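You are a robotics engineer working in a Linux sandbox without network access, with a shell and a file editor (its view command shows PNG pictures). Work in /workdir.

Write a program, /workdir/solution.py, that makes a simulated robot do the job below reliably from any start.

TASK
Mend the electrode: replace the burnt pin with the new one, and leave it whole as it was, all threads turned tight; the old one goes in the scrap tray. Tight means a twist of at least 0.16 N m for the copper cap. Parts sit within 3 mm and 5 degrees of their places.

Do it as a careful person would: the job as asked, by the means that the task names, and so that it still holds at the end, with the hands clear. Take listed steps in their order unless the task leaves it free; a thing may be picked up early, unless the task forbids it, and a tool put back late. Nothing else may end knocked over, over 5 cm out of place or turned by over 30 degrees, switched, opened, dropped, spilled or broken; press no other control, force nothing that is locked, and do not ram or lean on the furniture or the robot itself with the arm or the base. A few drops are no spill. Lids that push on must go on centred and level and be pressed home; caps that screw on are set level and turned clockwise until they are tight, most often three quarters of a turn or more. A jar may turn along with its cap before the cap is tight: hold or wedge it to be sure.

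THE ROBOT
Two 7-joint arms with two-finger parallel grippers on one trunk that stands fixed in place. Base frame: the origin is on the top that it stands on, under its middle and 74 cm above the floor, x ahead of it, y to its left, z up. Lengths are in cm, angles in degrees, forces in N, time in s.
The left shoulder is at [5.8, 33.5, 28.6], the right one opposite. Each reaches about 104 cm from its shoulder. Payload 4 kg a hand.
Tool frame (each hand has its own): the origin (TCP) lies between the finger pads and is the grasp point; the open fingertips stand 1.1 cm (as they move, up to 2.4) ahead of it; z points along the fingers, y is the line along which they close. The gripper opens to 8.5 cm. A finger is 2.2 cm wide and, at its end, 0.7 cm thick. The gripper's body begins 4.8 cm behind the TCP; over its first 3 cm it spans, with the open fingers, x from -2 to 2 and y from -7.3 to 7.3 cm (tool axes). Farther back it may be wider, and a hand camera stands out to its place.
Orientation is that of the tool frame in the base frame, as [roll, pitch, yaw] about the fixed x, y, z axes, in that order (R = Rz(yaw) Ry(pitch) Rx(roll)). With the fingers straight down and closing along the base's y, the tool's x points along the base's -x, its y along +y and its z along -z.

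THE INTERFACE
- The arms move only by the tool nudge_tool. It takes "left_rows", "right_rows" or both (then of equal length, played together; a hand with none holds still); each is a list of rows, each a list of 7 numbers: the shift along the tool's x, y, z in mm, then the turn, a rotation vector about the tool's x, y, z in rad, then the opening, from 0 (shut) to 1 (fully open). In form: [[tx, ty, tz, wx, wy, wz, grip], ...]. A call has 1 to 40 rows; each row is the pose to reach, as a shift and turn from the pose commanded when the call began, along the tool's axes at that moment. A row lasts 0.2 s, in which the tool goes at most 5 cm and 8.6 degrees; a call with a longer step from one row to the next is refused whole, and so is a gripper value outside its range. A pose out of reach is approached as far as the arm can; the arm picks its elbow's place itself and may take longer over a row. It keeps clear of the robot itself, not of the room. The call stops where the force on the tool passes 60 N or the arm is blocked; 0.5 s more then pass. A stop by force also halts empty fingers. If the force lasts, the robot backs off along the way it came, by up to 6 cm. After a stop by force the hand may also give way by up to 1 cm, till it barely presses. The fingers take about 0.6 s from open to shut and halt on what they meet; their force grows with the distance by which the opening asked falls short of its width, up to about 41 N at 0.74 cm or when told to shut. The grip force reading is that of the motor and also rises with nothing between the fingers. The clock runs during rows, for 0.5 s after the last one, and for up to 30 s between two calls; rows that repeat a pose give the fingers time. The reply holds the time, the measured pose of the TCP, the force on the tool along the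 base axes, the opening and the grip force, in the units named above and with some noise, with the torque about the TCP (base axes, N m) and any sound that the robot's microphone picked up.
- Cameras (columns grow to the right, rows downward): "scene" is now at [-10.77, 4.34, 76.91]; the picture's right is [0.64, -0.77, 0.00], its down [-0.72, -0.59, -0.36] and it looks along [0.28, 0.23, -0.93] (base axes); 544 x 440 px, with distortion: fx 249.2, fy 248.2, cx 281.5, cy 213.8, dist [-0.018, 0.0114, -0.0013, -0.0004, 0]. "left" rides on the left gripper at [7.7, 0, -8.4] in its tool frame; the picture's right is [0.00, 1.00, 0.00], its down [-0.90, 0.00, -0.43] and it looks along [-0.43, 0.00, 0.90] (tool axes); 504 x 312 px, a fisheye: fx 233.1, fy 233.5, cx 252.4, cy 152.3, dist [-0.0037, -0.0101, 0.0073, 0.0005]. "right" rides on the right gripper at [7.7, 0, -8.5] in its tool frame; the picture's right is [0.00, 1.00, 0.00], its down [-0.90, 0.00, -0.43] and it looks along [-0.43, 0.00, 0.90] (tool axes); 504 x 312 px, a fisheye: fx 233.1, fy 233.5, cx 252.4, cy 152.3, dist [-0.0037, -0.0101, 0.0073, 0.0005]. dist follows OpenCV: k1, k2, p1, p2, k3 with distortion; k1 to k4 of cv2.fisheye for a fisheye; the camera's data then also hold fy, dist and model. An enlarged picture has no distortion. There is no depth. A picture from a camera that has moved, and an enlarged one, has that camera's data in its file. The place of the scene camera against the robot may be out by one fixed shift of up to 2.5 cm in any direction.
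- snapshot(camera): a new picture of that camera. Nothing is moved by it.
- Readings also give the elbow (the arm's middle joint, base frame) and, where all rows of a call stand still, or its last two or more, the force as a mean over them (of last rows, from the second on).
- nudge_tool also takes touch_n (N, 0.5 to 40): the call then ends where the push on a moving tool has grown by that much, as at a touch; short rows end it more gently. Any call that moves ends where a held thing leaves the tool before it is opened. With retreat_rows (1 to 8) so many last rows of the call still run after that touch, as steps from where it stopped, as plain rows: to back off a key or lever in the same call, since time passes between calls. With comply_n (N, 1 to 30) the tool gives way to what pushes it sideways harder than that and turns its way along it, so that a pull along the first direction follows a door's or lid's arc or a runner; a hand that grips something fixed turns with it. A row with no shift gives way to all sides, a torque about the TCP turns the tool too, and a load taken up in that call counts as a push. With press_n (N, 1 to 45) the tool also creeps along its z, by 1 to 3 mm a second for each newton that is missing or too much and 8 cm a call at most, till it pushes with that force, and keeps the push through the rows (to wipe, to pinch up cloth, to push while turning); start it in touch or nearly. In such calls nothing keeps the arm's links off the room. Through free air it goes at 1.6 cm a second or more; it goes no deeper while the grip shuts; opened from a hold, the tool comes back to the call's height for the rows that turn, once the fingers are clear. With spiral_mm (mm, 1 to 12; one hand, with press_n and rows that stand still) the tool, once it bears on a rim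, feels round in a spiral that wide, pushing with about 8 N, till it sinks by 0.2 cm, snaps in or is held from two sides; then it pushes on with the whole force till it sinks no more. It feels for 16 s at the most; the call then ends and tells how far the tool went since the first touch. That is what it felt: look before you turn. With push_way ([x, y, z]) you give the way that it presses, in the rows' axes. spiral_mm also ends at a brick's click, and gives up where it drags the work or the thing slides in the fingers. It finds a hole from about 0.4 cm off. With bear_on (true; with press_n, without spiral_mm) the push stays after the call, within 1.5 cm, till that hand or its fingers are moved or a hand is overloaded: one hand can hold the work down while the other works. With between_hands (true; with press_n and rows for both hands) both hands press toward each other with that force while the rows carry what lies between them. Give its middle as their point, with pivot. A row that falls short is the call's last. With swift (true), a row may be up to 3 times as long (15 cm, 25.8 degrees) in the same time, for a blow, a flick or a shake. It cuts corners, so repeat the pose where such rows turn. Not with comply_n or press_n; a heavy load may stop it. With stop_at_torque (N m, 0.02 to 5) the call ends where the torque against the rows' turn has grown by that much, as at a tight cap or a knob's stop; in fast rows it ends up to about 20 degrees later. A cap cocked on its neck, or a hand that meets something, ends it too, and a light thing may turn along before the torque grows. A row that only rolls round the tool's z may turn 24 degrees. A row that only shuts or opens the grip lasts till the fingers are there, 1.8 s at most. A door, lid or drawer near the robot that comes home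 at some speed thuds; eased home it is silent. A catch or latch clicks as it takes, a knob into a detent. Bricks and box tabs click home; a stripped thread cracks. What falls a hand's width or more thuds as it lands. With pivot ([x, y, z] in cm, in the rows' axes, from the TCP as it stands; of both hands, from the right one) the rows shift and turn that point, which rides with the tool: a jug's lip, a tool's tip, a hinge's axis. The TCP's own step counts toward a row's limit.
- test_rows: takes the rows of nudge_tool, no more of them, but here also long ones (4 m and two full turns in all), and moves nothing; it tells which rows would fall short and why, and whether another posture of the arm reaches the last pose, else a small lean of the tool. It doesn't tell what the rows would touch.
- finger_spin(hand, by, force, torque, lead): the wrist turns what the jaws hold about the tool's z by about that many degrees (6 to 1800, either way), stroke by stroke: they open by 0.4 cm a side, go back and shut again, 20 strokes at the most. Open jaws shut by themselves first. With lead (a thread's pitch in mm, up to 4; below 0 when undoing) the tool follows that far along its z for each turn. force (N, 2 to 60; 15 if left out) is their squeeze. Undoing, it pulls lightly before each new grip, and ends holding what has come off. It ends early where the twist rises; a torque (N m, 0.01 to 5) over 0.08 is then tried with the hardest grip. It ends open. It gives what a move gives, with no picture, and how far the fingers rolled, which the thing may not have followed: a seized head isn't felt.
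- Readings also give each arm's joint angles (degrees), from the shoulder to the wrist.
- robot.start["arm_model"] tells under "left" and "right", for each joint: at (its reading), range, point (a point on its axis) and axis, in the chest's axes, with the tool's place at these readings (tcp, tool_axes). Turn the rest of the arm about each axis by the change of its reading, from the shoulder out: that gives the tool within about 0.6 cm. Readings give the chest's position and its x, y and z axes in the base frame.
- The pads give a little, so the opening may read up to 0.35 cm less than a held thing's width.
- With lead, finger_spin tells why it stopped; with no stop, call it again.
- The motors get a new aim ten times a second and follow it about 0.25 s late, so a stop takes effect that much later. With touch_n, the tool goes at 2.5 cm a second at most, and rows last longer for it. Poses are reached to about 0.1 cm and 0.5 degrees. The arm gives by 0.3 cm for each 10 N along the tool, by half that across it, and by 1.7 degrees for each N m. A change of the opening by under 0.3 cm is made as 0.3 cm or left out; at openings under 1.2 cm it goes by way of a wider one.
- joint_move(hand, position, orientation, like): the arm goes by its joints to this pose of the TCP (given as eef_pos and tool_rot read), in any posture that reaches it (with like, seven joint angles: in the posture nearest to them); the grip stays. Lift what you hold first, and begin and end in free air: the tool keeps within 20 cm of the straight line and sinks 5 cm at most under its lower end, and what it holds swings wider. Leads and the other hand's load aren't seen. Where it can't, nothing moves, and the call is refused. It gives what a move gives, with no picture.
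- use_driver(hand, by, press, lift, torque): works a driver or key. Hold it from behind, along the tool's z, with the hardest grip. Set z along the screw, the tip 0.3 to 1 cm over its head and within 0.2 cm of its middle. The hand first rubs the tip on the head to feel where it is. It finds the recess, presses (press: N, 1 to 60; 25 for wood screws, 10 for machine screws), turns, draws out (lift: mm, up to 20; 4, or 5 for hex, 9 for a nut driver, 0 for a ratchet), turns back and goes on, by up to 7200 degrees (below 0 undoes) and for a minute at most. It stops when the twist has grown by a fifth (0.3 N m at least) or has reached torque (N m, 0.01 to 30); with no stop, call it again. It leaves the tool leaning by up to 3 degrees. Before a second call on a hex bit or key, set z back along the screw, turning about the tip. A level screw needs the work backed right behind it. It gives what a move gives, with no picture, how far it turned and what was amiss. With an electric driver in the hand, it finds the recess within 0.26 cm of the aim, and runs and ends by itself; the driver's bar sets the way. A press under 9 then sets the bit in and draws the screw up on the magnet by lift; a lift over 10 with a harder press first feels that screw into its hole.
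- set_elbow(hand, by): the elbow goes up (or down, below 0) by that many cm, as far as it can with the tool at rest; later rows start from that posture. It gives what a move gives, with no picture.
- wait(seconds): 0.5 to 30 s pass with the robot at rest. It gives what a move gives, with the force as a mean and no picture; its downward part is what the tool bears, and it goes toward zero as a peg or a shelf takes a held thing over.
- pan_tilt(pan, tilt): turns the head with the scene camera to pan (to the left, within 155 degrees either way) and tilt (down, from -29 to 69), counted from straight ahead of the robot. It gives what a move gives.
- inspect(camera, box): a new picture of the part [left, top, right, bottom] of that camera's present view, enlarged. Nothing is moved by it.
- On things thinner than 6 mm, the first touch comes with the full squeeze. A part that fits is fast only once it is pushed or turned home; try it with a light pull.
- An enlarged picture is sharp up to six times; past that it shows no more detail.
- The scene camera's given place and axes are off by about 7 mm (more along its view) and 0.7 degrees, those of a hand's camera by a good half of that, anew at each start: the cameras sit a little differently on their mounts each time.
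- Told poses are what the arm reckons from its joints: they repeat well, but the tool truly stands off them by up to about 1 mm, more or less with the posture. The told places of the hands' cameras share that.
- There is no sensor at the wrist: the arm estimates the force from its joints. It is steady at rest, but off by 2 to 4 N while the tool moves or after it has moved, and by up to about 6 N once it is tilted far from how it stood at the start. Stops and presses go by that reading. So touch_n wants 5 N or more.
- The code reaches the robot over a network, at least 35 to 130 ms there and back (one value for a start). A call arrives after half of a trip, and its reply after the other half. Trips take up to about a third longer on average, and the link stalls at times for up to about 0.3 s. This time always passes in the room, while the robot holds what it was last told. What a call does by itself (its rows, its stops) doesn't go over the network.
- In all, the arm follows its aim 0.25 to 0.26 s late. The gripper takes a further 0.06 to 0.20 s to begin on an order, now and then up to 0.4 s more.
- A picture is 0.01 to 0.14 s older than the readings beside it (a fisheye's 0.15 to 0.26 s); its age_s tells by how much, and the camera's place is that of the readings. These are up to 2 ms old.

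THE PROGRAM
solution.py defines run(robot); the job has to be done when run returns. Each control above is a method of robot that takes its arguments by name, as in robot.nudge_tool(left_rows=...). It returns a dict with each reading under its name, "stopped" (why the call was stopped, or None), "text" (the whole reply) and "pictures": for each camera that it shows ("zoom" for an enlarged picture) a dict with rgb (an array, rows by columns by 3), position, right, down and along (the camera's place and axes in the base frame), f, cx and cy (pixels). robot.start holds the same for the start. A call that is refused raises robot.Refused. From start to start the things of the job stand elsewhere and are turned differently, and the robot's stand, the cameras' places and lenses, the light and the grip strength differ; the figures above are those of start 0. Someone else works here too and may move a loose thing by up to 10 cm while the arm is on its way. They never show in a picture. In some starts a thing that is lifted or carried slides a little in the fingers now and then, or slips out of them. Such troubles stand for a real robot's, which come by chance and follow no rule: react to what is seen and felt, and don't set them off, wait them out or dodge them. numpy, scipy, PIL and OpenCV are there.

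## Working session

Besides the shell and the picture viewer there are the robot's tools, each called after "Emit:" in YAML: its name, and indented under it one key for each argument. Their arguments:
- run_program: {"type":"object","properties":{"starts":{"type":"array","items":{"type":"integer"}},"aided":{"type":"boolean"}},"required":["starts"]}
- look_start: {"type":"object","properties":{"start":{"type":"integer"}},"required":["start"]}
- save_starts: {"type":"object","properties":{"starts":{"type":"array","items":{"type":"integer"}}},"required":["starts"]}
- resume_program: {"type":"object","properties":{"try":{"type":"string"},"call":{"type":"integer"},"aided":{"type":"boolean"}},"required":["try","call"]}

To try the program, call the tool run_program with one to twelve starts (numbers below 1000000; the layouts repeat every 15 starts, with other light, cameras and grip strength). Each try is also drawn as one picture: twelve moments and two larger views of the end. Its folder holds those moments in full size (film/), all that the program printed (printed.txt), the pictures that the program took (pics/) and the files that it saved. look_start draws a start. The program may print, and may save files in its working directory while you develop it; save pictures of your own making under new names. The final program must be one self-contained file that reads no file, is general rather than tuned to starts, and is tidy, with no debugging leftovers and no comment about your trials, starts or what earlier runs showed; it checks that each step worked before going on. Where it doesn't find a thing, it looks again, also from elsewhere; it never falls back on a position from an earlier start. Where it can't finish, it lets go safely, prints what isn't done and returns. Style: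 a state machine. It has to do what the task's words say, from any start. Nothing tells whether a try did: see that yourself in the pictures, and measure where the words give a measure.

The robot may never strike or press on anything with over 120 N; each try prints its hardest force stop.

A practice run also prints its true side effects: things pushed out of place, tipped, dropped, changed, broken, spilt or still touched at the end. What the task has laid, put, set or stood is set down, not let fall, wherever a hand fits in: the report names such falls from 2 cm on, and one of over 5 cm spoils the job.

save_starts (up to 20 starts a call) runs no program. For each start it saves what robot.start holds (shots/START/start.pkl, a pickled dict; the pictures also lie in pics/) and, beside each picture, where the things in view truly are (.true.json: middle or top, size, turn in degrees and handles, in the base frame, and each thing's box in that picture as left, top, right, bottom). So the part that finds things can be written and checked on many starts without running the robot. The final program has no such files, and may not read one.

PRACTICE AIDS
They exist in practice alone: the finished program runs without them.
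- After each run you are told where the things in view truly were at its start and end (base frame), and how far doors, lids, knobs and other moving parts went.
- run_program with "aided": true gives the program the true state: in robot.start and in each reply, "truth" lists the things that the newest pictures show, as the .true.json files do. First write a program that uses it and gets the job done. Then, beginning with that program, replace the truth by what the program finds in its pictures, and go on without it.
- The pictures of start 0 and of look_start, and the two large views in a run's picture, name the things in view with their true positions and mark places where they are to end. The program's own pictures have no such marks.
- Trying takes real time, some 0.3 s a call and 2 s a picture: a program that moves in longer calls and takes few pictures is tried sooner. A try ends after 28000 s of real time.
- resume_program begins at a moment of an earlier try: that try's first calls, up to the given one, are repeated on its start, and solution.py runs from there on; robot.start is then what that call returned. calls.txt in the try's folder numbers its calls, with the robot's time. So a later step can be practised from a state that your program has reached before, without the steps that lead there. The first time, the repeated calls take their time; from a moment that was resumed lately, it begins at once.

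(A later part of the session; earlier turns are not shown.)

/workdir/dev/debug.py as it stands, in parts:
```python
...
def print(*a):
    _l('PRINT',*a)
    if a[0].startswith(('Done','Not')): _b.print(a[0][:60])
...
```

```bash
cd /workdir/dev && cat src/a_geometry.py src/c_bench.py
```

```text
"""Mends the welding electrode: cap off, burnt pin to the scrap tray, new pin in, cap on tight.

Lengths are in cm, angles in degrees.  The parts are found in the hand cameras' pictures: a colour
template gives the rough place, and the part's known outline, fitted to the edges of an enlarged
picture, gives the exact one.  Each camera is first calibrated on the fingers of its own hand.
"""
from collections import Counter, namedtuple
from functools import cache, partial
from itertools import islice, pairwise, product

import cv2
import numpy as np
from scipy.spatial.transform import Rotation

UP = np.array([0.0, 0.0, 1.0])


# ------------------------------------------------------------------------------------- geometry

def wrap(angle):
    return (angle + 180.0) % 360.0 - 180.0


def unit(vectors):
    return vectors / np.maximum(np.linalg.norm(vectors, axis=-1, keepdims=True), 1e-9)


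def bearing(vector):
    return np.degrees(np.arctan2(vector[1], vector[0]))


def heading(angle):
    return np.array([np.cos(np.radians(angle)), np.sin(np.radians(angle)), 0.0])


def turn(vector):
    """The matrix of a rotation vector in degrees."""
    return Rotation.from_rotvec(np.radians(vector)).as_matrix()


def turn_of(matrix):
    return Rotation.from_matrix(matrix).as_rotvec(degrees=True)


def lattice(*axes):
    return np.stack(np.meshgrid(*axes, indexing="ij"), -1).reshape(-1, len(axes)).astype(float)


def span(half, step):
    count = int(round(half / step))
    return np.arange(-count, count + 1) * step


def circle(radius, height, count):
    angle = np.linspace(0.0, 2 * np.pi, count, endpoint=False)
    return np.stack([radius * np.cos(angle), radius * np.sin(angle), np.full(count, height)], 1)


def segment(start, end, count):
    """Points along a line, short of its ends, and the line's direction at each."""
    start, end = np.asarray(start, float), np.asarray(end, float)
    share = np.linspace(0.1, 0.9, count)[:, None]
    return start + share * (end - start), np.tile(unit(end - start), (count, 1))


class Pose:
    """A place p and axes R.  Calling it carries points from its frame into its parent's."""

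    def __init__(self, p=(0.0, 0.0, 0.0), R=None):
        self.p = np.array(p, float)
        self.R = np.eye(3) if R is None else np.array(R, float)

    def __call__(self, points):
        return np.asarray(points, float) @ self.R.T + self.p

    def __matmul__(self, other):
        return Pose(self(other.p), self.R @ other.R)

    def inverse(self):
        return Pose(-self.R.T @ self.p, self.R.T)

    def shifted(self, shift):
        return Pose(self.p + shift, self.R)

    def at_height(self, z):
        return Pose([self.p[0], self.p[1], z], self.R)

    def rolled(self, angle):
        return Pose(self.p, self.R @ turn(UP * angle))

    @property
    def axis(self):
        return self.R[:, 2]

    @property
    def tilt(self):
        return np.degrees(np.arccos(np.clip(self.R[2, 2], -1.0, 1.0)))


def tool_axes(azimuth, lean=0.0):
    """Fingers down, the camera's side toward the azimuth, the tips leaning that way by lean."""
    return turn(UP * azimuth) @ turn([0.0, -lean, 0.0]) @ np.diag([1.0, -1.0, -1.0])


def azimuth_of(pose):
    return bearing(pose.R[:, 1]) + 90.0


def lean_of(pose):
    return np.degrees(np.arctan2(pose.R[2, 0], -pose.R[2, 2]))


# --------------------------------------------------------------------------------------- shapes

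class Turned:
    """A turned part about its z axis, with an optional hexagon at its foot and a hole in its top.

    profile: (z, radius, crisp) from the foot up; crisp marks the rings that show as an edge.
    """

    def __init__(self, profile, hexagon=None, hole=None):
        self.profile, self.hexagon, self.hole = profile, hexagon, hole
        self.z, self.radius = np.array(profile, float).T[:2]
        self.length = self.z[-1]
        self.cloud = np.vstack([circle(r, z, 24) for z, r, _ in profile])
        if hexagon:
            self.corners = circle(hexagon[0] / np.cos(np.pi / 6), 0.0, 6)
            self.cloud = np.vstack([self.cloud, self.corners, self.corners + UP * hexagon[1]])

    def holds(self, points, margin=0.02):
        z, across = points[..., 2], points[..., :2]
        radius = np.interp(z, self.z, self.radius, left=0.0, right=0.0)
        inside = np.linalg.norm(across, axis=-1) < radius - margin
        if self.hexagon:
            half, height = self.hexagon
            flats = np.abs(across @ circle(1.0, 0.0, 12)[1:6:2, :2].T).max(-1)
            inside |= (flats < half - margin) & (z > 0.0) & (z < height)
        return inside

    def faces(self, band, points, eye):
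        """Whether the band that begins at that ring faces the eye, at these points of it."""
        rise, flare = np.diff(self.z)[band], np.diff(self.radius)[band]
        return ((unit(points * [1, 1, 0]) * rise - UP * flare) * (eye - points)).sum(1) > 0

    def edges(self, eye):
        """Points of all creases and outlines for an eye at that place, with their directions."""
        pieces = []
        for index, (z, r, crisp) in enumerate(self.profile):
            points = circle(r, z, 48 if r > 0.9 else 32 if r > 0.3 else 8)
            if not crisp:
                points = points[self.faces(index - 1, points, eye) != self.faces(index, points, eye)]
            pieces.append((points, unit(np.cross(UP, points))))
        for z in (self.length,) if self.hole else ():
            points = circle(self.hole, z, 32)
            pieces.append((points, unit(np.cross(UP, points))))
        for (z0, r0, _), (z1, r1, _) in zip(self.profile, self.profile[1:]):
            if z1 - z0 < 0.3 or (self.hexagon and z0 < self.hexagon[1]):
                continue
            cosine = (r0 - (eye[2] - z0) * (r0 - r1) / (z1 - z0)) / max(np.hypot(*eye[:2]), 1e-6)
            for side in (-1, 1) if abs(cosine) < 1 else ():
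                out = heading(bearing(eye) + side * np.degrees(np.arccos(cosine)))
                pieces.append(segment(out * r0 + UP * z0, out * r1 + UP * z1, 2 + int(4 * (z1 - z0))))
        if self.hexagon:
            height = self.hexagon[1]
            for a, b in zip(self.corners, np.roll(self.corners, 1, 0)):
                pieces += [segment(a, b, 10), segment(a, a + UP * height, 8)]
                for end, other in ((a, b), (b, a)):
                    pieces.append(segment(end + UP * height, 0.7 * end + 0.3 * other + UP * height, 3))
        return tuple(np.vstack(part) for part in zip(*pieces))


class Wires:
    """A shape that is known by some straight edges alone."""

    def __init__(self, lines):
        self.lines = tuple(np.vstack(part) for part in zip(*(segment(*line) for line in lines)))

    def holds(self, points):
        return np.zeros(points.shape[:-1], bool)

    def edges(self, eye):
        return self.lines


def fingertip(width):
    """How far the fingertips stand ahead of the TCP at that opening."""
    return 2.4 - 1.3 * (width / 8.5) ** 2


def hand_boxes(width):
    """Boxes (low corner, high corner) that hold the +y half of the hand, in the tool frame."""
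    tip, gap = fingertip(width), width / 2
    return np.array([[[-1.1, gap, tip - 1.0], [1.1, gap + 0.75, tip]],
                     [[-1.1, gap, tip - 3.75], [1.1, gap + 1.6, tip - 1.0]],
                     [[-2.0, gap + 0.3, -5.0], [2.0, gap + 2.4, tip - 3.75]],
                     [[-2.0, 0.0, -9.0], [2.0, 6.2 + width / 8, -5.0]],
                     [[-5.5, 0.0, -17.0], [4.0, 4.0, -8.5]],
                     [[6.3, 0.0, -11.5], [10.0, 1.5, -7.8]],
                     [[4.0, 0.0, -17.0], [7.7, 5.0, -14.0]],
                     [[-4.5, 0.0, -30.0], [4.5, 4.5, -17.0]]])


def box_points(box, step):
    return lattice(*(np.linspace(a, b, int(np.ceil((b - a) / step)) + 1) for a, b in box.T))


@cache
def hand_points(width, shut=None):
    """Points that fill the hand at that opening, and the room that its fingers sweep to shut."""
    boxes = hand_boxes(width)
    boxes[0, 0, 1] = (shut or width) / 2
    half = np.vstack([box_points(box, step) for box, step
                      in zip(boxes, (0.4, 0.8, 1.2, 2.0, 2.5, 1.5, 2.5, 3.5))])
    return np.vstack([half, half * [1, -1, 1]])


CAP = Turned([(0.0, 1.45, 0), (2.4, 1.48, 0), (2.89, 1.48, 1), (3.5, 1.195, 1)],
             hexagon=(1.5, 2.4), hole=0.523)
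PIN = Turned([(0.0, 0.55, 1), (0.15, 0.7, 1), (2.6, 0.7, 1), (2.7, 0.6, 0), (2.7, 0.478, 1),
              (4.7, 0.478, 0), (5.15, 0.373, 0), (5.6, 0.12, 1)])
BODY = Turned([(2.2, 1.69, 1), (6.7, 1.685, 1), (6.7, 1.04, 0), (7.97, 1.04, 1)], hole=0.81)
WHOLE = Turned([(2.2, 1.69, 1), (6.7, 1.685, 1), (6.7, 1.48, 0), (9.59, 1.48, 1), (10.2, 1.195, 1),
                (10.2, 0.5, 1), (11.0, 0.478, 0), (11.45, 0.373, 0), (11.9, 0.12, 1)])
OPEN_PADS = Wires([((x0, side * y0, z0), (x1, side * y1, z1), count) for side in (1, -1)
                   for (x0, y0, z0), (x1, y1, z1), count in (
                       ((1.1, 4.403, 0.7), (1.1, 4.403, -2.583), 20),
                       ((1.1, 4.905, 0.7), (1.1, 4.905, -2.583), 20),
                       ((1.1, 4.4, -2.583), (1.1, 4.86, -2.583), 6),
                       ((0.706, 4.4, -2.583), (0.706, 4.75, -2.583), 6),
                       ((0.5, 4.25, 1.161), (-0.5, 4.25, 1.161), 6),
                       ((-1.094, 4.25, 0.5), (-1.094, 4.25, -2.583), 10),
                       ((0.95, 4.3, 1.04), (0.95, 4.85, 1.04), 6))])


# ---------------------------------------------------------------------------------------- bench

PLATE, PLATE_TOP = np.array([4.0, 6.0]), 2.2
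TRAY, TRAY_FLOOR, TRAY_TOP = np.array([5.0, 6.5]), 0.4, 2.8
NECK_TOP, PIN_SEAT, PIN_TOP, STAND_TOP = 7.97, 6.3, 11.9, 1.6
CAP_SEAT, THREAD_START, PITCH = 6.7, 7.15, 0.15
GOOD_FIT = 0.5
ARM_BASES = {"left": np.array([5.8, 33.5, 0.0]), "right": np.array([5.8, -33.5, 0.0])}


class Block:
    """An upright obstacle: a rectangle of these half sides, grown by a radius, up to a height."""

    def __init__(self, pose, half, radius, top):
        self.local, self.half, self.radius, self.top = pose.inverse(), np.array(half), radius, top

    def beside(self, points):
        over = np.abs(self.local(points)[..., :2]) - self.half
        return np.linalg.norm(np.maximum(over, 0), axis=-1) + np.minimum(over.max(-1), 0) - self.radius

    def distance(self, points):
        return apart(self.beside(points), points[..., 2] - self.top)


def apart(beside, above):
    """The distance from an upright thing, given how far beside and above it a point is."""
    return (np.hypot(np.maximum(beside, 0), np.maximum(above, 0))
            + np.minimum(np.maximum(beside, above), 0))


ROBOT_BLOCKS = [*(Block(Pose(base), (0, 0), 4.9, 36.0) for base in ARM_BASES.values()),
                Block(Pose(), (0, 0), 4.9, 7.0), Block(Pose(), (7.5, 3.0), 0.0, 12.0),
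                Block(Pose([-2.0, 0.0, 0.0]), (0, 0), 3.0, 80.0),
                Block(Pose([-54.0, 0.0, 0.0]), (50, 99), 0.0, 30.0)]


class Part:
    """A loose part and what is known of its place.

    Each kind gives: width, between the jaws; heart and area, the middle (from its foot) and the
    size of its copper colour; hold_upright and hold_lying, how far from its foot the fingertips
    take it; seat, its foot's height in the electrode; symmetry, the turn after which it repeats;
    rests, the tilts at which it can be let go, with a cost for the work that is then left.
    """

    def __init__(self, name):
        self.name, self.pose, self.lost_at = name, None, None

    def cloud(self):
        return self.pose(self.shape.cloud)

    def middle(self):
        return self.pose(UP * self.shape.length / 2)

    def block(self):
        pose = Pose(self.middle(), turn(UP * bearing(self.pose.axis)))
        reach = np.abs(pose.inverse()(self.cloud())[:, :2]).max(0)
        return Block(pose, reach - reach.min(), reach.min(), self.cloud()[:, 2].max())

    def spread(self, pose):
        """How far such a resting pose may be off."""
        spin = 3.0 if self.shape.hexagon else 0.0
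        if pose.p[2] > PIN_SEAT - 0.5:
            return [0.2, 0.2, 0.4, 2.0, 2.0, spin]
        if not 1 < pose.tilt < 179:
            return [0.5, 0.5, 0.0, 0.0, 0.0, spin]
        if abs(pose.tilt - 90) < 2:
            return [0.5, 0.5, 0.05, 2.0, 2.0, 5.0]
        return [0.5, 0.5, 0.3, 8.0, 8.0, 8.0]

    def spins(self):
        return [turn(UP * yaw) for yaw in range(0, 60 if self.shape.hexagon else 1, 5)]

    def stances(self):
        """The ways it can rest, each as its turns and their coarseness: standing, lying, propped."""
        yield self.spins(), 2.5
        yield [turn(UP * yaw) @ turn([90.0, 0.0, 0.0]) for yaw in range(0, 360, 4)], 2.5
        if self.shape.hexagon:
            yield [spin @ turn([180.0, 0.0, 0.0]) for spin in self.spins()], 2.5
        yield [turn(UP * yaw) @ turn([tilt, 0.0, 0.0]) for tilt in range(15, 180, 15) if tilt != 90
               for yaw in range(0, 360, 12)], 5.0

    def resting(self, R, view, ray, top):
        """Its pose when so turned on a top of that height, with its copper along the view's ray."""
        heart = R @ (UP * self.heart)
        return Pose(view.along(ray, top + heart[2] - (self.shape.cloud @ R[2]).min()) - heart, R)


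class Cap(Part):
    shape, width, heart, area, seat, symmetry = CAP, 3.0, 1.75, 12.0, CAP_SEAT, 60
    hold_upright, hold_lying = 0.6, 1.9
    rests = {0: 0.0, 20: 1.5, -20: 1.5, 90: 8.0, -90: 8.0, 120: 8.5, -120: 8.5}

    def looks_right(self, view, pose):
        return view.read(view.copper, pose(circle(1.3, 2.0, 24))).mean() > 0.5

    def in_fingers(self, view, start):
        """Its pose between the jaws, where it may have slid down or else have turned."""
        axes = turn(UP * azimuth_of(view.tool))
        shifts = lattice(span(0.3, 0.05), [0.0], np.arange(-2.6, 0.4, 0.04)) @ axes.T
        pose, share = fit([view], CAP, [start], shifts, [0.2, 0.02, 0.5, 0.3, 0.4, 0.5], axes)
        if share < GOOD_FIT:
            turns = [turn(axes[:, 1] * by) @ start.rolled(spin).R
                     for spin in (0, 15, 30, 45) for by in range(-24, 25, 4)]
            starts = [Pose(start(UP * self.heart) - R @ (UP * self.heart), R) for R in turns]
            shifts = lattice(span(0.6, 0.08), [0.0], np.arange(-2.0, 0.4, 0.08)) @ axes.T
            loose, better = fit([view], CAP, starts, shifts, [0.2, 0.02, 0.5, 2.0, 2.0, 2.0], axes)
            if better > share + 0.15:
                pose, share = loose, better
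        return pose if share > GOOD_FIT - 0.15 else start


class Pin(Part):
    shape, width, heart, area, seat, symmetry = PIN, 0.95, 1.35, 2.0, PIN_SEAT, 20
    hold_upright, hold_lying = 2.9, 3.8
    rests = {0: 0.0, 90: 8.0, -90: 8.0}

    def __init__(self, name, white):
        super().__init__(name)
        self.white = white

    def looks_right(self, view, pose):
        """Whether the shaft is white, as a new pin's is, or black, as a burnt one's."""
        shaft = pose(np.vstack([circle(0.2, z, 6) for z in (4.4, 4.7, 5.0)]))
        white = np.median(view.read(view.light, shaft)) > 0.4
        coloured = view.read(view.green | view.red | view.copper, shaft).mean() > 0.5
        return white == self.white and not (white and coloured)

    def in_fingers(self, view, start):
        """Its pose between upright jaws, from how far the collar's upper end has slid down."""
        heights, drops = np.r_[1.3:2.4:0.1, 2.8:3.9:0.1], np.arange(-2.4, 0.6, 0.04)
        front = unit(start.inverse()(view.camera.p) * [1, 1, 0])
        line = start(UP * heights[:, None] + front * np.interp(heights, PIN.z, PIN.radius)[:, None])
        copper = view.read(view.copper, line + UP * drops[:, None, None])
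        scores = copper[:, heights < 2.6].mean(1) - copper[:, heights > 2.6].mean(1)
        drop = drops[scores > scores.max() - 0.05].mean()
        clear = scores.max() > 0.7 and abs(lean_of(view.tool)) < 20
        return start.shifted(UP * drop) if clear and drop < -0.35 else start


class Bench:
    """What stands on the bench, and where its bare green top has been seen."""

    STEP = 0.5
    CELLS = lattice(np.arange(-10, 50, STEP), np.arange(-55, 55, STEP), [0.0]).reshape(120, 220, 3)

    def __init__(self, parts):
        self.parts = parts
        self.electrode = self.tray = None
        self.bare = np.zeros(self.CELLS.shape[:2], bool)
        self.clearance = np.zeros(self.bare.shape, np.float32)

    def depth(self, cells):
        """How far each of the marked cells lies inside their region."""
        return self.STEP * cv2.distanceTransform(cells.astype(np.uint8), cv2.DIST_L2, 5)

    def observe(self, view):
        self.bare |= view.read(view.green, self.CELLS) > 0.9
        known = self.bare.copy()
        for pose, half in ((self.electrode, PLATE), (self.tray, TRAY)):
            if pose:
                known |= Block(pose, half, 1.5, 0.0).beside(self.CELLS) < 0
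        self.clearance = self.depth(known)

    def mark_taken(self, point):
        self.bare &= np.linalg.norm((self.CELLS - point)[..., :2], axis=2) > 2.5

    def blocks(self, but=None):
        blocks = [part.block() for part in self.parts if part.pose and part is not but]
        if self.electrode:
            blocks += [Block(self.electrode, PLATE, 0.0, PLATE_TOP),
                       Block(self.electrode, (0.0, 2.7), 0.6, 5.0),
                       Block(self.electrode, (0.0, 0.0), 1.7, CAP_SEAT),
                       Block(self.electrode, (0.0, 0.0), 1.1, NECK_TOP)]
            blocks += [Block(self.electrode @ Pose(bolt), (0.0, 0.0), 0.55, 2.7)
                       for bolt in lattice([-2.75, 2.75], [-4.75, 4.75], [0.0])]
        if self.tray:
            for way in (*np.eye(3)[:2], *-np.eye(3)[:2]):
                wall = self.tray @ Pose(way * np.append(TRAY - 0.2, 0.0))
                blocks.append(Block(wall, (TRAY - 0.2) * (way[:2] == 0), 0.2, TRAY_TOP))
        return blocks

    def room(self, points):
        """How far the points are from any place where something unknown may stand."""
        return sample(self.clearance, (points[:, 1::-1] - self.CELLS[0, 0, 1::-1]) / self.STEP) - 0.2

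    def gaps(self, points, but=None):
        """The least distance of the points from unknown things, each obstacle and the robot."""
        unknown = apart(self.room(points), points[:, 2] - STAND_TOP - 0.2).min()
        return np.array([unknown, *(block.distance(points).min()
                                    for block in self.blocks(but) + ROBOT_BLOCKS)])

    def supports(self, point):
        """The heights of the tops on which a thing at that point may rest."""
        if Block(self.electrode, PLATE, 0.0, 0.0).beside(point) < 0:
            return [PLATE_TOP]
        if self.in_tray(point):
            return [TRAY_FLOOR]
        return [0.0, STAND_TOP] if self.room(point[None]) < 0.0 else [0.0]

    def in_tray(self, points):
        return self.tray is not None and (Block(self.tray, TRAY, 0.0, 0.0).beside(points) < 0).all()

    def on_electrode(self, pose):
        return np.linalg.norm((pose.p - self.electrode.p)[:2]) < 1.0 and pose.p[2] > PIN_SEAT - 0.5

    def spots(self, but, base):
        """Roomy places near the electrode, away from the robot and the bench's edge, with costs."""
        room = np.min([self.depth(self.bare), *(block.beside(self.CELLS) for block in self.blocks(but))], 0)
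        from_edge = self.depth(self.depth(self.clearance == 0) < 4.0) - 4.0
        cost = 0.06 * np.linalg.norm(self.CELLS - self.electrode.p, axis=2)
        for distance, keep, weight in (
                (room, 6.0, 1.0), (from_edge, 14.0, 0.2), (self.CELLS[..., 0], 9.0, 0.5),
                (np.linalg.norm(self.CELLS, axis=2), 17.0, 0.3), (-np.abs(self.CELLS[..., 1]), -28.0, 1.0),
                (np.linalg.norm(self.CELLS - base, axis=2), 27.0, 0.3),
                (np.linalg.norm(self.CELLS - base * [1, -1, 1], axis=2), 21.0, 0.3)):
            cost += weight * np.maximum(keep - distance, 0.0)
        cost[room < 2.5] = np.inf
        for _ in range(10):
            best = np.unravel_index(np.argmin(cost), cost.shape)
            if np.isfinite(cost[best]):
                yield self.CELLS[best], cost[best]
            cost[np.linalg.norm(self.CELLS - self.CELLS[best], axis=2) < 4.0] = np.inf

    def electrode_shadow(self, view):
        nipples = box_points(np.array([[-0.7, -3.4, 3.6], [0.7, 3.4, 5.0]]), 2.0)
        return view.shadow([self.electrode(BODY.cloud * [1.1, 1.1, 1.0]), self.electrode(nipples)])


def frame_points(half, height):
    """Points round a rectangle of these half sides."""
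    points = lattice(np.linspace(-1, 1, 7), np.linspace(-1, 1, 9), [1.0])
    return points[np.abs(points[:, :2]).max(1) == 1] * [*half, height]


def match_rectangle(view, image, inside, outside, centres):
    """The pose that best puts the inside points on the image's high values, the rest on low."""
    best = None
    for yaw in range(-90, 90, 3):
        R = turn(UP * yaw)
        scores = (view.read(image, centres[:, None] + inside @ R.T).mean(1)
                  - 0.5 * view.read(image, centres[:, None] + outside @ R.T).mean(1))
        if best is None or scores.max() > best[0]:
            best = scores.max(), Pose(centres[np.argmax(scores)], R)
    return best[1]


def plate_pose(view, centre):
    """The electrode's pose at that centre, turned as its plate is."""
    return match_rectangle(view, ~view.green, frame_points(PLATE - 0.4, PLATE_TOP),
                           frame_points(PLATE + 0.8, 1.0), centre[None] * [1, 1, 0])


TRAY_POINTS = np.vstack([frame_points(TRAY - 0.4, TRAY_TOP), frame_points(TRAY - 0.8, TRAY_FLOOR)])


def tray_evidence(view):
    """For each pixel: 1 if it is red, -1 if it is not, 0 if the hand hides it."""
    return np.where(view.red, 1.0, -1.0) * ~view.hand_shadow()


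def tray_shares(view, pose):
    """The shares of a tray at that pose that show red, and that show another colour."""
    seen = view.read(tray_evidence(view), pose(TRAY_POINTS))
    return (seen > 0).mean(), (seen < 0).mean()


def tray_pose(view):
    """The scrap tray's pose, if nearly all of it shows in the view."""
    image = tray_evidence(view)
    for ray, area in view.blobs(image > 0, TRAY_TOP):
        if area < 50:
            continue
        pose = Pose(view.along(ray, 1.5) * [1, 1, 0])
        for half, step in ((4.0, 0.8), (0.8, 0.2)):
            centres = pose.p + lattice(span(half, step), span(half, step), [0.0])
            pose = match_rectangle(view, image, TRAY_POINTS, frame_points(TRAY + 0.9, 1.5), centres)
        if tray_shares(view, pose)[0] > 0.8:
            return pose
    return None
```

View /workdir/runs/029_start13/film.png

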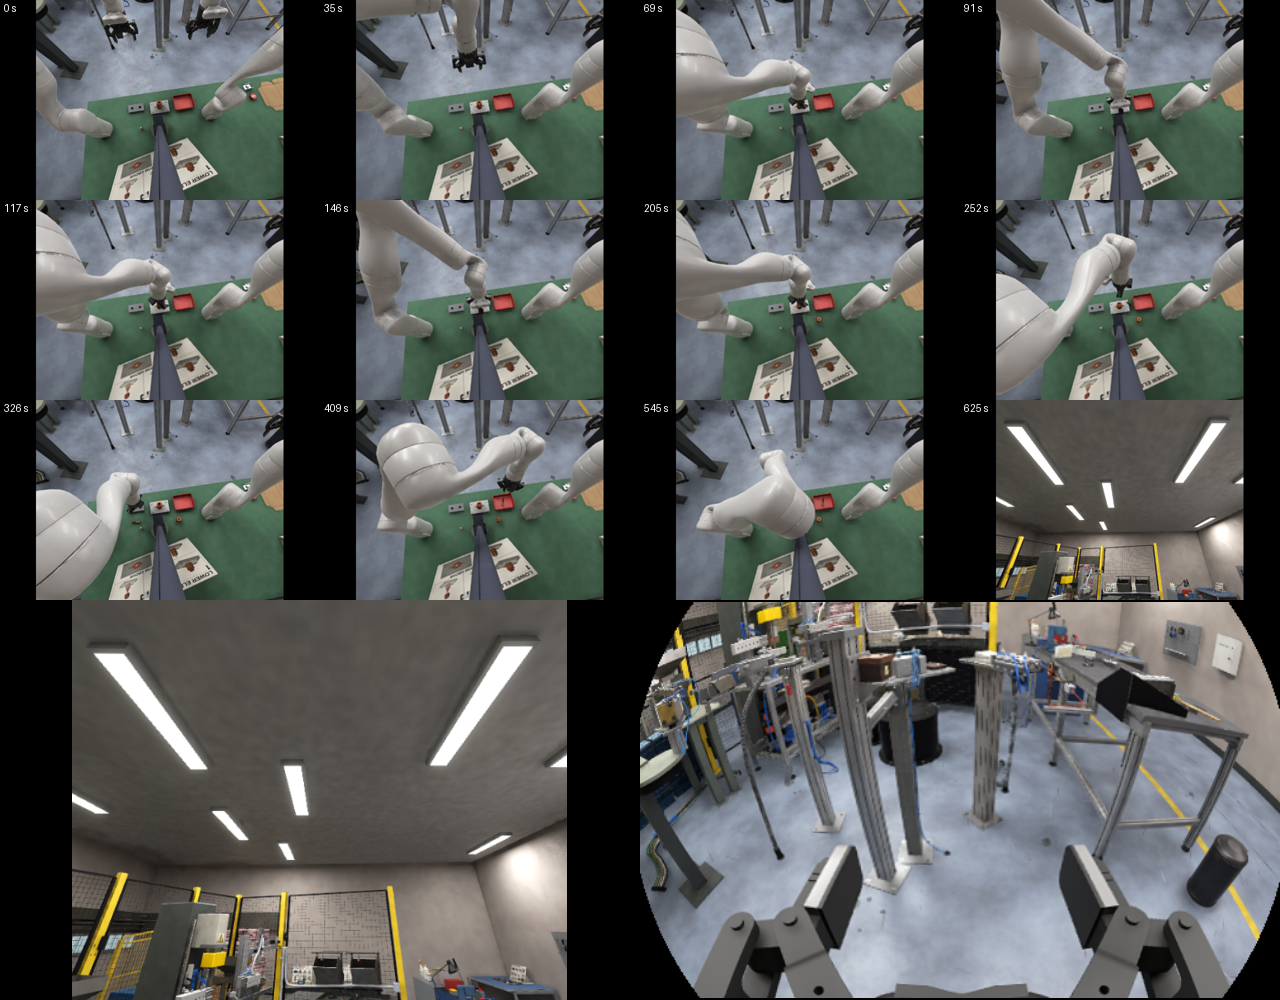

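```bash
cd /workdir && grep -n -v "^      off" runs/029_start13/log.txt | grep -E "STATE|PRINT|joint|FIT.*identify" | cut -c1-200 | head -90; sed -n '/376 t541/,$p' runs/029_start13/log.txt | head -8 | cut -c1-250
```

```text
1:STATE survey
2:  1 t7 joint l[30.01 62.01 33.97] az39.8 ln-0.2 F[-1 1 2] Tz-0.02 w8.52 gf0 
3:  2 t17 joint r[26.02 0.03 27.93] az0.2 ln0.1 F[2 -2 -0] Tz0.11 w8.52 gf0 
15:STATE measure
16:  10 t29 joint r[30.02 -61.97 34.05] az-39.8 ln-0.2 F[2 -2 -2] Tz-0.15 w8.52 gf0 
17:  11 t35 joint l[25.98 -0.03 28.03] az0.2 ln0.2 F[-2 3 0] Tz-0.12 w8.52 gf0 
30:FIT 5 identify PIN q0.95 [2.86 10.71 -0.00] tilt 0.0 yaw 0  ERR [0.16 0.01 -0.00] tilt 0 pin 0.2s
32:FIT 6 identify PIN q0.44 [4.07 10.27 1.60] tilt 0.0 yaw 0  ERR [1.37 -0.43 1.60] tilt 0 pin 0.2s
45:STATE unscrew
56:  test left hand would fall short: row 8 (row 8: joint 6, 7 at its end (1 is at the shoulder); short by 0.2 cm and 27.0 degrees; another posture of the arm reaches the last pose
57:  test left hand would fall short: row 11 (row 11: joint 6, 7 at its end (1 is at the shoulder); short by 0.2 cm and 27.0 degrees; another posture of the arm reaches the last po
182:PRINT unscrew: the copper cap slipped out of the fingers
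183:STATE recover
184:STATE unscrew
210:STATE stow_cap
226:STATE take_burnt
258:PRINT DROP burnt pin [18.24 -3.55 10.71] az 213 lean 5
265:PRINT   truth burnt pin [15.5, -8.4, 2.4] 148
266:PRINT scrap: dropped
267:STATE recover
268:STATE take_burnt
280:FIT 14 identify PIN q0.35 [16.15 -7.07 2.20] tilt 0.0 yaw 0  ERR [0.65 1.33 2.60] tilt 148 burnt pin 0.2s
281:FIT 15 identify PIN q0.31 [18.12 -7.13 2.90] tilt 90.1 yaw -85  ERR [-0.17 1.04 0.50] tilt 148 burnt pin 1.4s
282:FIT 16 identify PIN q0.32 [17.99 -7.05 3.84] tilt 102.8 yaw -84  ERR [-0.23 1.08 0.82] tilt 148 burnt pin 2.8s
288:FIT 17 identify PIN q0.25 [15.08 -8.58 2.20] tilt 0.0 yaw 0  ERR [-0.42 -0.18 2.60] tilt 148 burnt pin 0.2s
289:FIT 18 identify PIN q0.31 [15.08 -6.53 2.90] tilt 89.7 yaw 23  ERR [0.67 -0.71 0.51] tilt 148 burnt pin 1.4s
290:FIT 19 identify PIN q0.48 [15.28 -7.21 2.34] tilt 17.9 yaw 85  ERR [0.64 1.22 2.60] tilt 148 burnt pin 2.8s
296:FIT 20 identify PIN q0.26 [15.67 -7.97 0.00] tilt 0.0 yaw 0  ERR [0.17 0.43 0.40] tilt 148 burnt pin 0.2s
297:FIT 21 identify PIN q0.22 [15.99 -6.97 2.20] tilt 0.0 yaw 0  ERR [0.49 1.43 2.60] tilt 148 burnt pin 0.2s
298:FIT 22 identify PIN q0.30 [15.56 -9.66 0.70] tilt 89.7 yaw -162  ERR [-0.81 1.40 -1.68] tilt 148 burnt pin 1.3s
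299:FIT 23 identify PIN q0.38 [17.47 -6.72 2.90] tilt 90.5 yaw -56  ERR [-0.35 0.12 0.48] tilt 148 burnt pin 1.4s
300:FIT 24 identify PIN q0.92 [16.00 -6.86 4.84] tilt 151.0 yaw -23  ERR [0.00 0.27 -0.01] tilt 148 burnt pin 2.8s
302:FIT 25 identify PIN q0.61 [16.48 -5.85 7.09] tilt 150.7 yaw -23  ERR [0.54 1.26 2.24] tilt 148 burnt pin 2.7s
311:FIT 26 identify PIN q0.27 [15.63 -8.39 0.00] tilt 0.0 yaw 0  ERR [0.13 0.01 0.40] tilt 148 burnt pin 0.2s
312:FIT 27 identify PIN q0.43 [15.40 -10.07 0.70] tilt 89.5 yaw -166  ERR [-0.78 1.05 -1.68] tilt 148 burnt pin 1.4s
313:FIT 28 identify PIN q0.92 [16.09 -6.85 4.89] tilt 147.5 yaw -23  ERR [0.11 0.13 0.13] tilt 148 burnt pin 2.7s
320:FIT 29 identify PIN q0.34 [16.29 -7.81 2.20] tilt 0.0 yaw 0  ERR [0.79 0.59 2.60] tilt 148 burnt pin 0.2s
321:FIT 30 identify PIN q0.35 [15.54 -6.21 2.89] tilt 89.4 yaw 5  ERR [0.31 -0.59 0.52] tilt 148 burnt pin 1.4s
322:FIT 31 identify PIN q0.36 [16.71 -7.93 7.59] tilt 166.5 yaw -60  ERR [0.64 0.16 2.47] tilt 148 burnt pin 2.8s
328:FIT 32 identify PIN q0.27 [15.76 -7.53 0.00] tilt 0.0 yaw 0  ERR [0.26 0.87 0.40] tilt 148 burnt pin 0.2s
329:FIT 33 identify PIN q0.30 [16.01 -7.02 2.20] tilt 0.0 yaw 0  ERR [0.51 1.38 2.60] tilt 148 burnt pin 0.2s
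330:FIT 34 identify PIN q0.28 [15.77 -9.71 0.70] tilt 89.9 yaw -170  ERR [-0.21 1.45 -1.70] tilt 148 burnt pin 1.3s
331:FIT 35 identify PIN q0.29 [17.82 -6.98 2.90] tilt 89.8 yaw -86  ERR [-0.47 1.22 0.51] tilt 148 burnt pin 1.3s
332:FIT 36 identify PIN q0.68 [16.08 -6.80 5.38] tilt 164.9 yaw -36  ERR [0.21 0.97 0.28] tilt 148 burnt pin 2.6s
334:FIT 37 identify PIN q0.54 [15.73 -7.53 2.28] tilt 13.9 yaw 145  ERR [0.52 1.47 2.60] tilt 148 burnt pin 2.7s
341:FIT 38 identify PIN q0.24 [14.28 -8.67 -0.00] tilt 0.0 yaw 0  ERR [-1.22 -0.27 0.40] tilt 148 burnt pin 0.2s
342:FIT 39 identify PIN q0.25 [16.20 -7.10 2.20] tilt 0.0 yaw 0  ERR [0.70 1.30 2.60] tilt 148 burnt pin 0.2s
343:FIT 40 identify PIN q0.38 [12.90 -7.75 0.70] tilt 90.2 yaw 91  ERR [0.20 0.69 -1.71] tilt 148 burnt pin 1.4s
344:FIT 41 identify PIN q0.39 [14.43 -7.43 2.90] tilt 90.0 yaw 92  ERR [1.73 1.09 0.50] tilt 148 burnt pin 1.4s
345:FIT 42 identify PIN q0.90 [16.02 -6.93 4.74] tilt 147.8 yaw -12  ERR [0.21 0.01 -0.03] tilt 148 burnt pin 2.9s
347:FIT 43 identify PIN q0.44 [17.61 -6.65 6.99] tilt 151.0 yaw -47  ERR [1.18 0.76 2.14] tilt 148 burnt pin 2.8s
365:PRINT   pick makeshift True lean -35 left w 1.40
373:PRINT DROP burnt pin [15.56 11.88 7.78] az 54 lean 5
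380:PRINT   truth burnt pin [7.3, 14.0, 0.7] 90
381:PRINT scrap: dropped
382:STATE recover
383:STATE take_burnt
395:FIT 45 identify PIN q0.25 [8.01 12.21 0.00] tilt 0.0 yaw 0  ERR [0.71 -1.79 2.10] tilt 90 burnt pin 0.2s
396:FIT 46 identify PIN q0.88 [7.16 11.21 0.69] tilt 89.7 yaw 173  ERR [0.19 -0.01 0.01] tilt 90 burnt pin 1.4s
400:  test left hand would fall short: row 4, 5, 6, 7, 8 (row 4: joint 4 at its end (1 is at the shoulder); short by 1.0 cm and 11.0 degrees; no clear posture reaches the last pose 
401:  test left hand would fall short: row 7, 8, 9, 10, 11 (row 7: joint 4 at its end (1 is at the shoulder); short by 5.6 cm and 28.0 degrees; no clear posture reaches the last pos
402:  test left hand would fall short: row 4, 5, 6, 7, 8 (row 4: joint 4 at its end (1 is at the shoulder); short by 3.3 cm and 37.0 degrees; no clear posture reaches the last pose 
403:  test left hand would fall short: row 7, 8, 9, 10, 11 (row 7: joint 4 at its end (1 is at the shoulder); short by 4.5 cm and 22.0 degrees; no clear posture reaches the last pos
404:  test left hand would fall short: row 4, 5, 6, 7, 8 (row 4: joint 4 at its end (1 is at the shoulder); short by 1.5 cm and 27.0 degrees; another posture of the arm reaches the 
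405:  test left hand would fall short: row 8, 9, 10 (row 8: joint 4, 7 at its end (1 is at the shoulder); short by 1.3 cm and 86.0 degrees; another posture of the arm reaches the la
406:  test left hand would fall short: row 3, 4, 5, 6 (row 3: joint 4 at its end (1 is at the shoulder); short by 5.6 cm and 25.0 degrees; another posture of the arm reaches the las
407:  test left hand would fall short: row 5, 6, 7, 8, 9 (row 5: joint 4 at its end (1 is at the shoulder); short by 5.5 cm and 15.0 degrees; another posture of the arm reaches the 
408:  test left hand would fall short: row 4, 5, 6, 7 (row 4: joint 1, 4 at its end (1 is at the shoulder); short by 0.8 cm and 25.0 degrees; another posture of the arm reaches the 
409:  test left hand would fall short: row 8, 9, 10 (row 8: joint 4, 7 at its end (1 is at the shoulder); short by 1.2 cm and 82.0 degrees; another posture of the arm reaches the la
410:  test left hand would fall short: row 4, 5, 6, 7, 8, 9, 10 (row 4: joint 4 at its end (1 is at the shoulder); short by 0.9 cm and 13.0 degrees; another posture of the arm reach
411:  test left hand would fall short: row 8, 9, 10, 11, 12, 13 (row 8: joint 4, 7 at its end (1 is at the shoulder); short by 1.4 cm and 91.0 degrees; another posture of the arm re
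412:  test left hand would fall short: row 4, 5, 6, 7, 8 (row 4: joint 4 at its end (1 is at the shoulder); short by 1.0 cm and 11.0 degrees; no clear posture reaches the last pose 
413:  test left hand would fall short: row 7, 8, 9, 10, 11 (row 7: joint 4 at its end (1 is at the shoulder); short by 5.6 cm and 28.0 degrees; no clear posture reaches the last pos
414:  test left hand would fall short: row 3, 5 (row 3: joint 4 at its end (1 is at the shoulder); short by 3.2 cm and 14.0 degrees; another posture of the arm reaches the last pose
415:  test left hand would fall short: row 5, 6, 8 (row 5: joint 4 at its end (1 is at the shoulder); short by 6.7 cm and 18.0 degrees; another posture of the arm reaches the last p
416:  test left hand would fall short: row 6, 7, 8, 9, 10 (row 6: joint 4, 7 at its end (1 is at the shoulder); short by 1.4 cm and 174.0 degrees; another posture of the arm reaches
417:  test left hand would fall short: row 8, 9, 10, 11, 12, 13 (row 8: joint 4, 7 at its end (1 is at the shoulder); short by 1.3 cm and 86.0 degrees; another posture of the arm re
435:PRINT   pick makeshift True lean 15 left w 1.36
436:STATE scrap
450:STATE take_burnt
462:FIT 49 identify PIN q0.33 [21.48 6.27 0.00] tilt 0.0 yaw 0  ERR [-0.92 0.27 2.10] tilt 90 burnt pin 0.2s
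463:FIT 50 identify PIN q0.85 [19.81 6.71 0.69] tilt 89.1 yaw 76  ERR [0.12 0.01 0.03] tilt 90 burnt pin 1.4s
484:STATE scrap
505:STATE take_burnt
512:STATE take_new
545:PRINT DROP new pin [20.25 -13.30 9.92] az -89 lean 36
552:PRINT   truth pin [19.8, -7.2, 0.7] 90
553:PRINT insert: dropped
554:STATE recover
555:STATE take_new
  376 t541 nudge l[23.50 6.01 7.34] az-0.1 ln-0.1 F[0 2 1] Tz-0.10 w2.40 gf0 
      off [0.03 0.01 0.03] 0.18
STATE take_new
  test left hand would fall short: row 1, 2, 3, 4 (row 1: the arm would meet the robot's body; short by 7.1 cm and 0.0 degrees; another posture of the arm reaches the last pose)
  test left hand would fall short: row 1, 2, 3, 4, 5, 6, 7 (row 1: the arm would meet the robot's body; short by 7.1 cm and 0.0 degrees; another posture of the arm reaches the l
  test left hand would fall short: row 1, 2 (row 1: the arm would meet the robot's body; short by 7.1 cm and 0.0 degrees; another posture of the arm reaches the last pose)
  test left hand would fall short: row 1, 2, 3 (row 1: the arm would meet the robot's body; short by 7.1 cm and 0.0 degrees; another posture of the arm reaches the last pose)
  test left hand would fall short: row 1, 2, 3, 4, 5 (row 1: the arm would meet the robot's body; short by 7.1 cm and 0.0 degrees; another posture of the arm reaches the last po
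```

```bash
cd /workdir && cat > solution.py <<'EOF'
import numpy as np
def run(robot):
    s=robot.start
    def show(r): print(r['clock'], r['left_eef_pos'], r['left_tool_rot'], r['left_elbow'], r['left_joint angles'], r.get('stopped'))
    show(s)
    rows=[[0,0,-50*k,0,0,0,0.28] for k in (1,2,3)]
    print(robot.test_rows(left_rows=rows)['text'][:200])
    for i in range(2):
        r=robot.set_elbow(hand='left',by=30); show(r); print(r['text'][:300])
        print(robot.test_rows(left_rows=rows)['text'][:200])
    r=robot.nudge_tool(left_rows=rows); show(r)
    r=robot.set_elbow(hand='left',by=30); show(r)
EOF
```

```text
(no output)
```

Emit:
resume_program:
  try: "029_start13"
  call: 376

```text
start 13: the program ran to its end; ended at 545 s after 7 calls; force stops 0; side effects: none; picture: runs/030_start13/film.png
truly, at the start (base frame, cm): pin middle [2.7, 10.7, 2.8], turned -106.0 degrees; copper cap middle [14.5, -2.0, 8.5], turned 90.0 degrees; burnt pin middle [14.5, -2.0, 9.1], turned 90.0 degrees; scrap top [15.5, -18.0, 0.4], turned 90.0 degrees; scrap tray middle [15.5, -18.0, 1.4], turned 90.0 degrees; pin stand middle [16.5, 13.0, 0.8], turned 90.0 degrees
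truly, at the end (base frame, cm): copper cap middle [4.5, -12.5, 1.8], turned 150.0 degrees; burnt pin middle [15.7, -17.9, 1.1], turned -110.0 degrees; scrap top [15.5, -18.0, 0.4], turned 90.0 degrees; pin stand middle [16.5, 13.0, 0.8], turned 90.0 degrees; scrap tray middle [15.5, -18.0, 1.4], turned 90.0 degrees; welded offcut middle [19.5, -66.0, 1.1], turned 96.0 degrees; red puck middle [11.5, -66.0, 1.0], turned 90.0 degrees; sample box right lid wing middle [19.8, -80.9, 0.2], turned to 0.0 degrees (shut 90.0, open 0.0); sample box lid flap middle [10.5, -74.3, 0.2], turned to 0.0 degrees (shut 90.0, open 0.0); electrode leaflet middle [-20.5, 3.2, 13.3], turned 101.0 degrees; sample box lid middle [10.5, -81.1, 0.2], turned to -0.0 degrees (shut 90.0, open 0.0); sample box right back ear middle [20.7, -88.5, 0.2], turned to 0.0 degrees (shut 90.0, open 0.0)
truly, parts that move: sample box right lid wing turns from 90 (shut) to 0 (open) degrees: 0 at the start, 0 to 0 on the way, 0 at the end; sample box lid flap turns from 90 (shut) to 0 (open) degrees: 0 at the start, 0 to 0 on the way, 0 at the end; sample box lid turns from 90 (shut) to 0 (open) degrees: -0 at the start, -0 to -0 on the way, -0 at the end; sample box right back ear turns from 90 (shut) to 0 (open) degrees: 0 at the start, 0 to 0 on the way, 0 at the end
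541.0 [23.5, 5.99, 7.33] [180.0, 0.1, -0.1] [-1.99, 2.17, 56.21] [106.5, 48.2, 76.9, 129.5, 119.4, -56.5, -171.0] None
left hand would fall short: row 1, 2, 3 (row 1: the arm would meet the robot's body; short by 1.5 cm and 0.0 degrees; another posture of the arm reaches the last pose)
542.2 [23.49, 5.98, 7.34] [180.0, 0.1, -0.1] [-0.72, 3.89, 58.29] [104.8, 44.3, 71.9, 129.5, 122.1, -51.6, -174.4] None
clock: 542.2
left_eef_pos: [23.49, 5.98, 7.34]
left_tool_rot: [180.0, 0.1, -0.1]
left_force: [0.2, 1.9, 0.5]
left_torque: [-0.29, -0.03, -0.06]
left_grip_width: 2.4
left_gripper_force: 0.0
left_joint angles: [104.8, 44.3, 71.9, 129.5, 122.1, -51.6, -174.4]
left_elbow: [-0.72, 3.89, 58.29]
left hand 
left hand would fall short: row 1, 2, 3 (row 1: the arm would meet the robot's body; short by 1.5 cm and 0.0 degrees; another posture of the arm reaches the last pose)
543.3 [23.49, 5.99, 7.33] [-179.9, 0.0, -0.1] [-0.72, 3.89, 58.29] [104.8, 44.3, 72.0, 129.5, 122.0, -51.6, -174.4] None
clock: 543.3
left_eef_pos: [23.49, 5.99, 7.33]
left_tool_rot: [-179.9, 0.0, -0.1]
left_force: [0.3, 1.8, 0.4]
left_torque: [-0.29, -0.02, -0.06]
left_grip_width: 2.4
left_gripper_force: 0.1
left_joint angles: [104.8, 44.3, 72.0, 129.5, 122.0, -51.6, -174.4]
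left_elbow: [-0.72, 3.89, 58.29]
left hand
left hand would fall short: row 1, 2, 3 (row 1: the arm would meet the robot's body; short by 1.5 cm and 0.0 degrees; another posture of the arm reaches the last pose)
544.2 [23.42, 5.95, 10.82] [180.0, 0.1, -0.1] [-3.69, 4.1, 57.6] [110.6, 45.6, 83.6, 127.4, 125.6, -60.8, -175.3] None
545.2 [23.44, 5.96, 10.83] [180.0, 0.1, -0.1] [-3.61, 4.1, 57.6] [110.5, 45.6, 83.6, 127.3, 125.7, -60.9, -175.3] None
```

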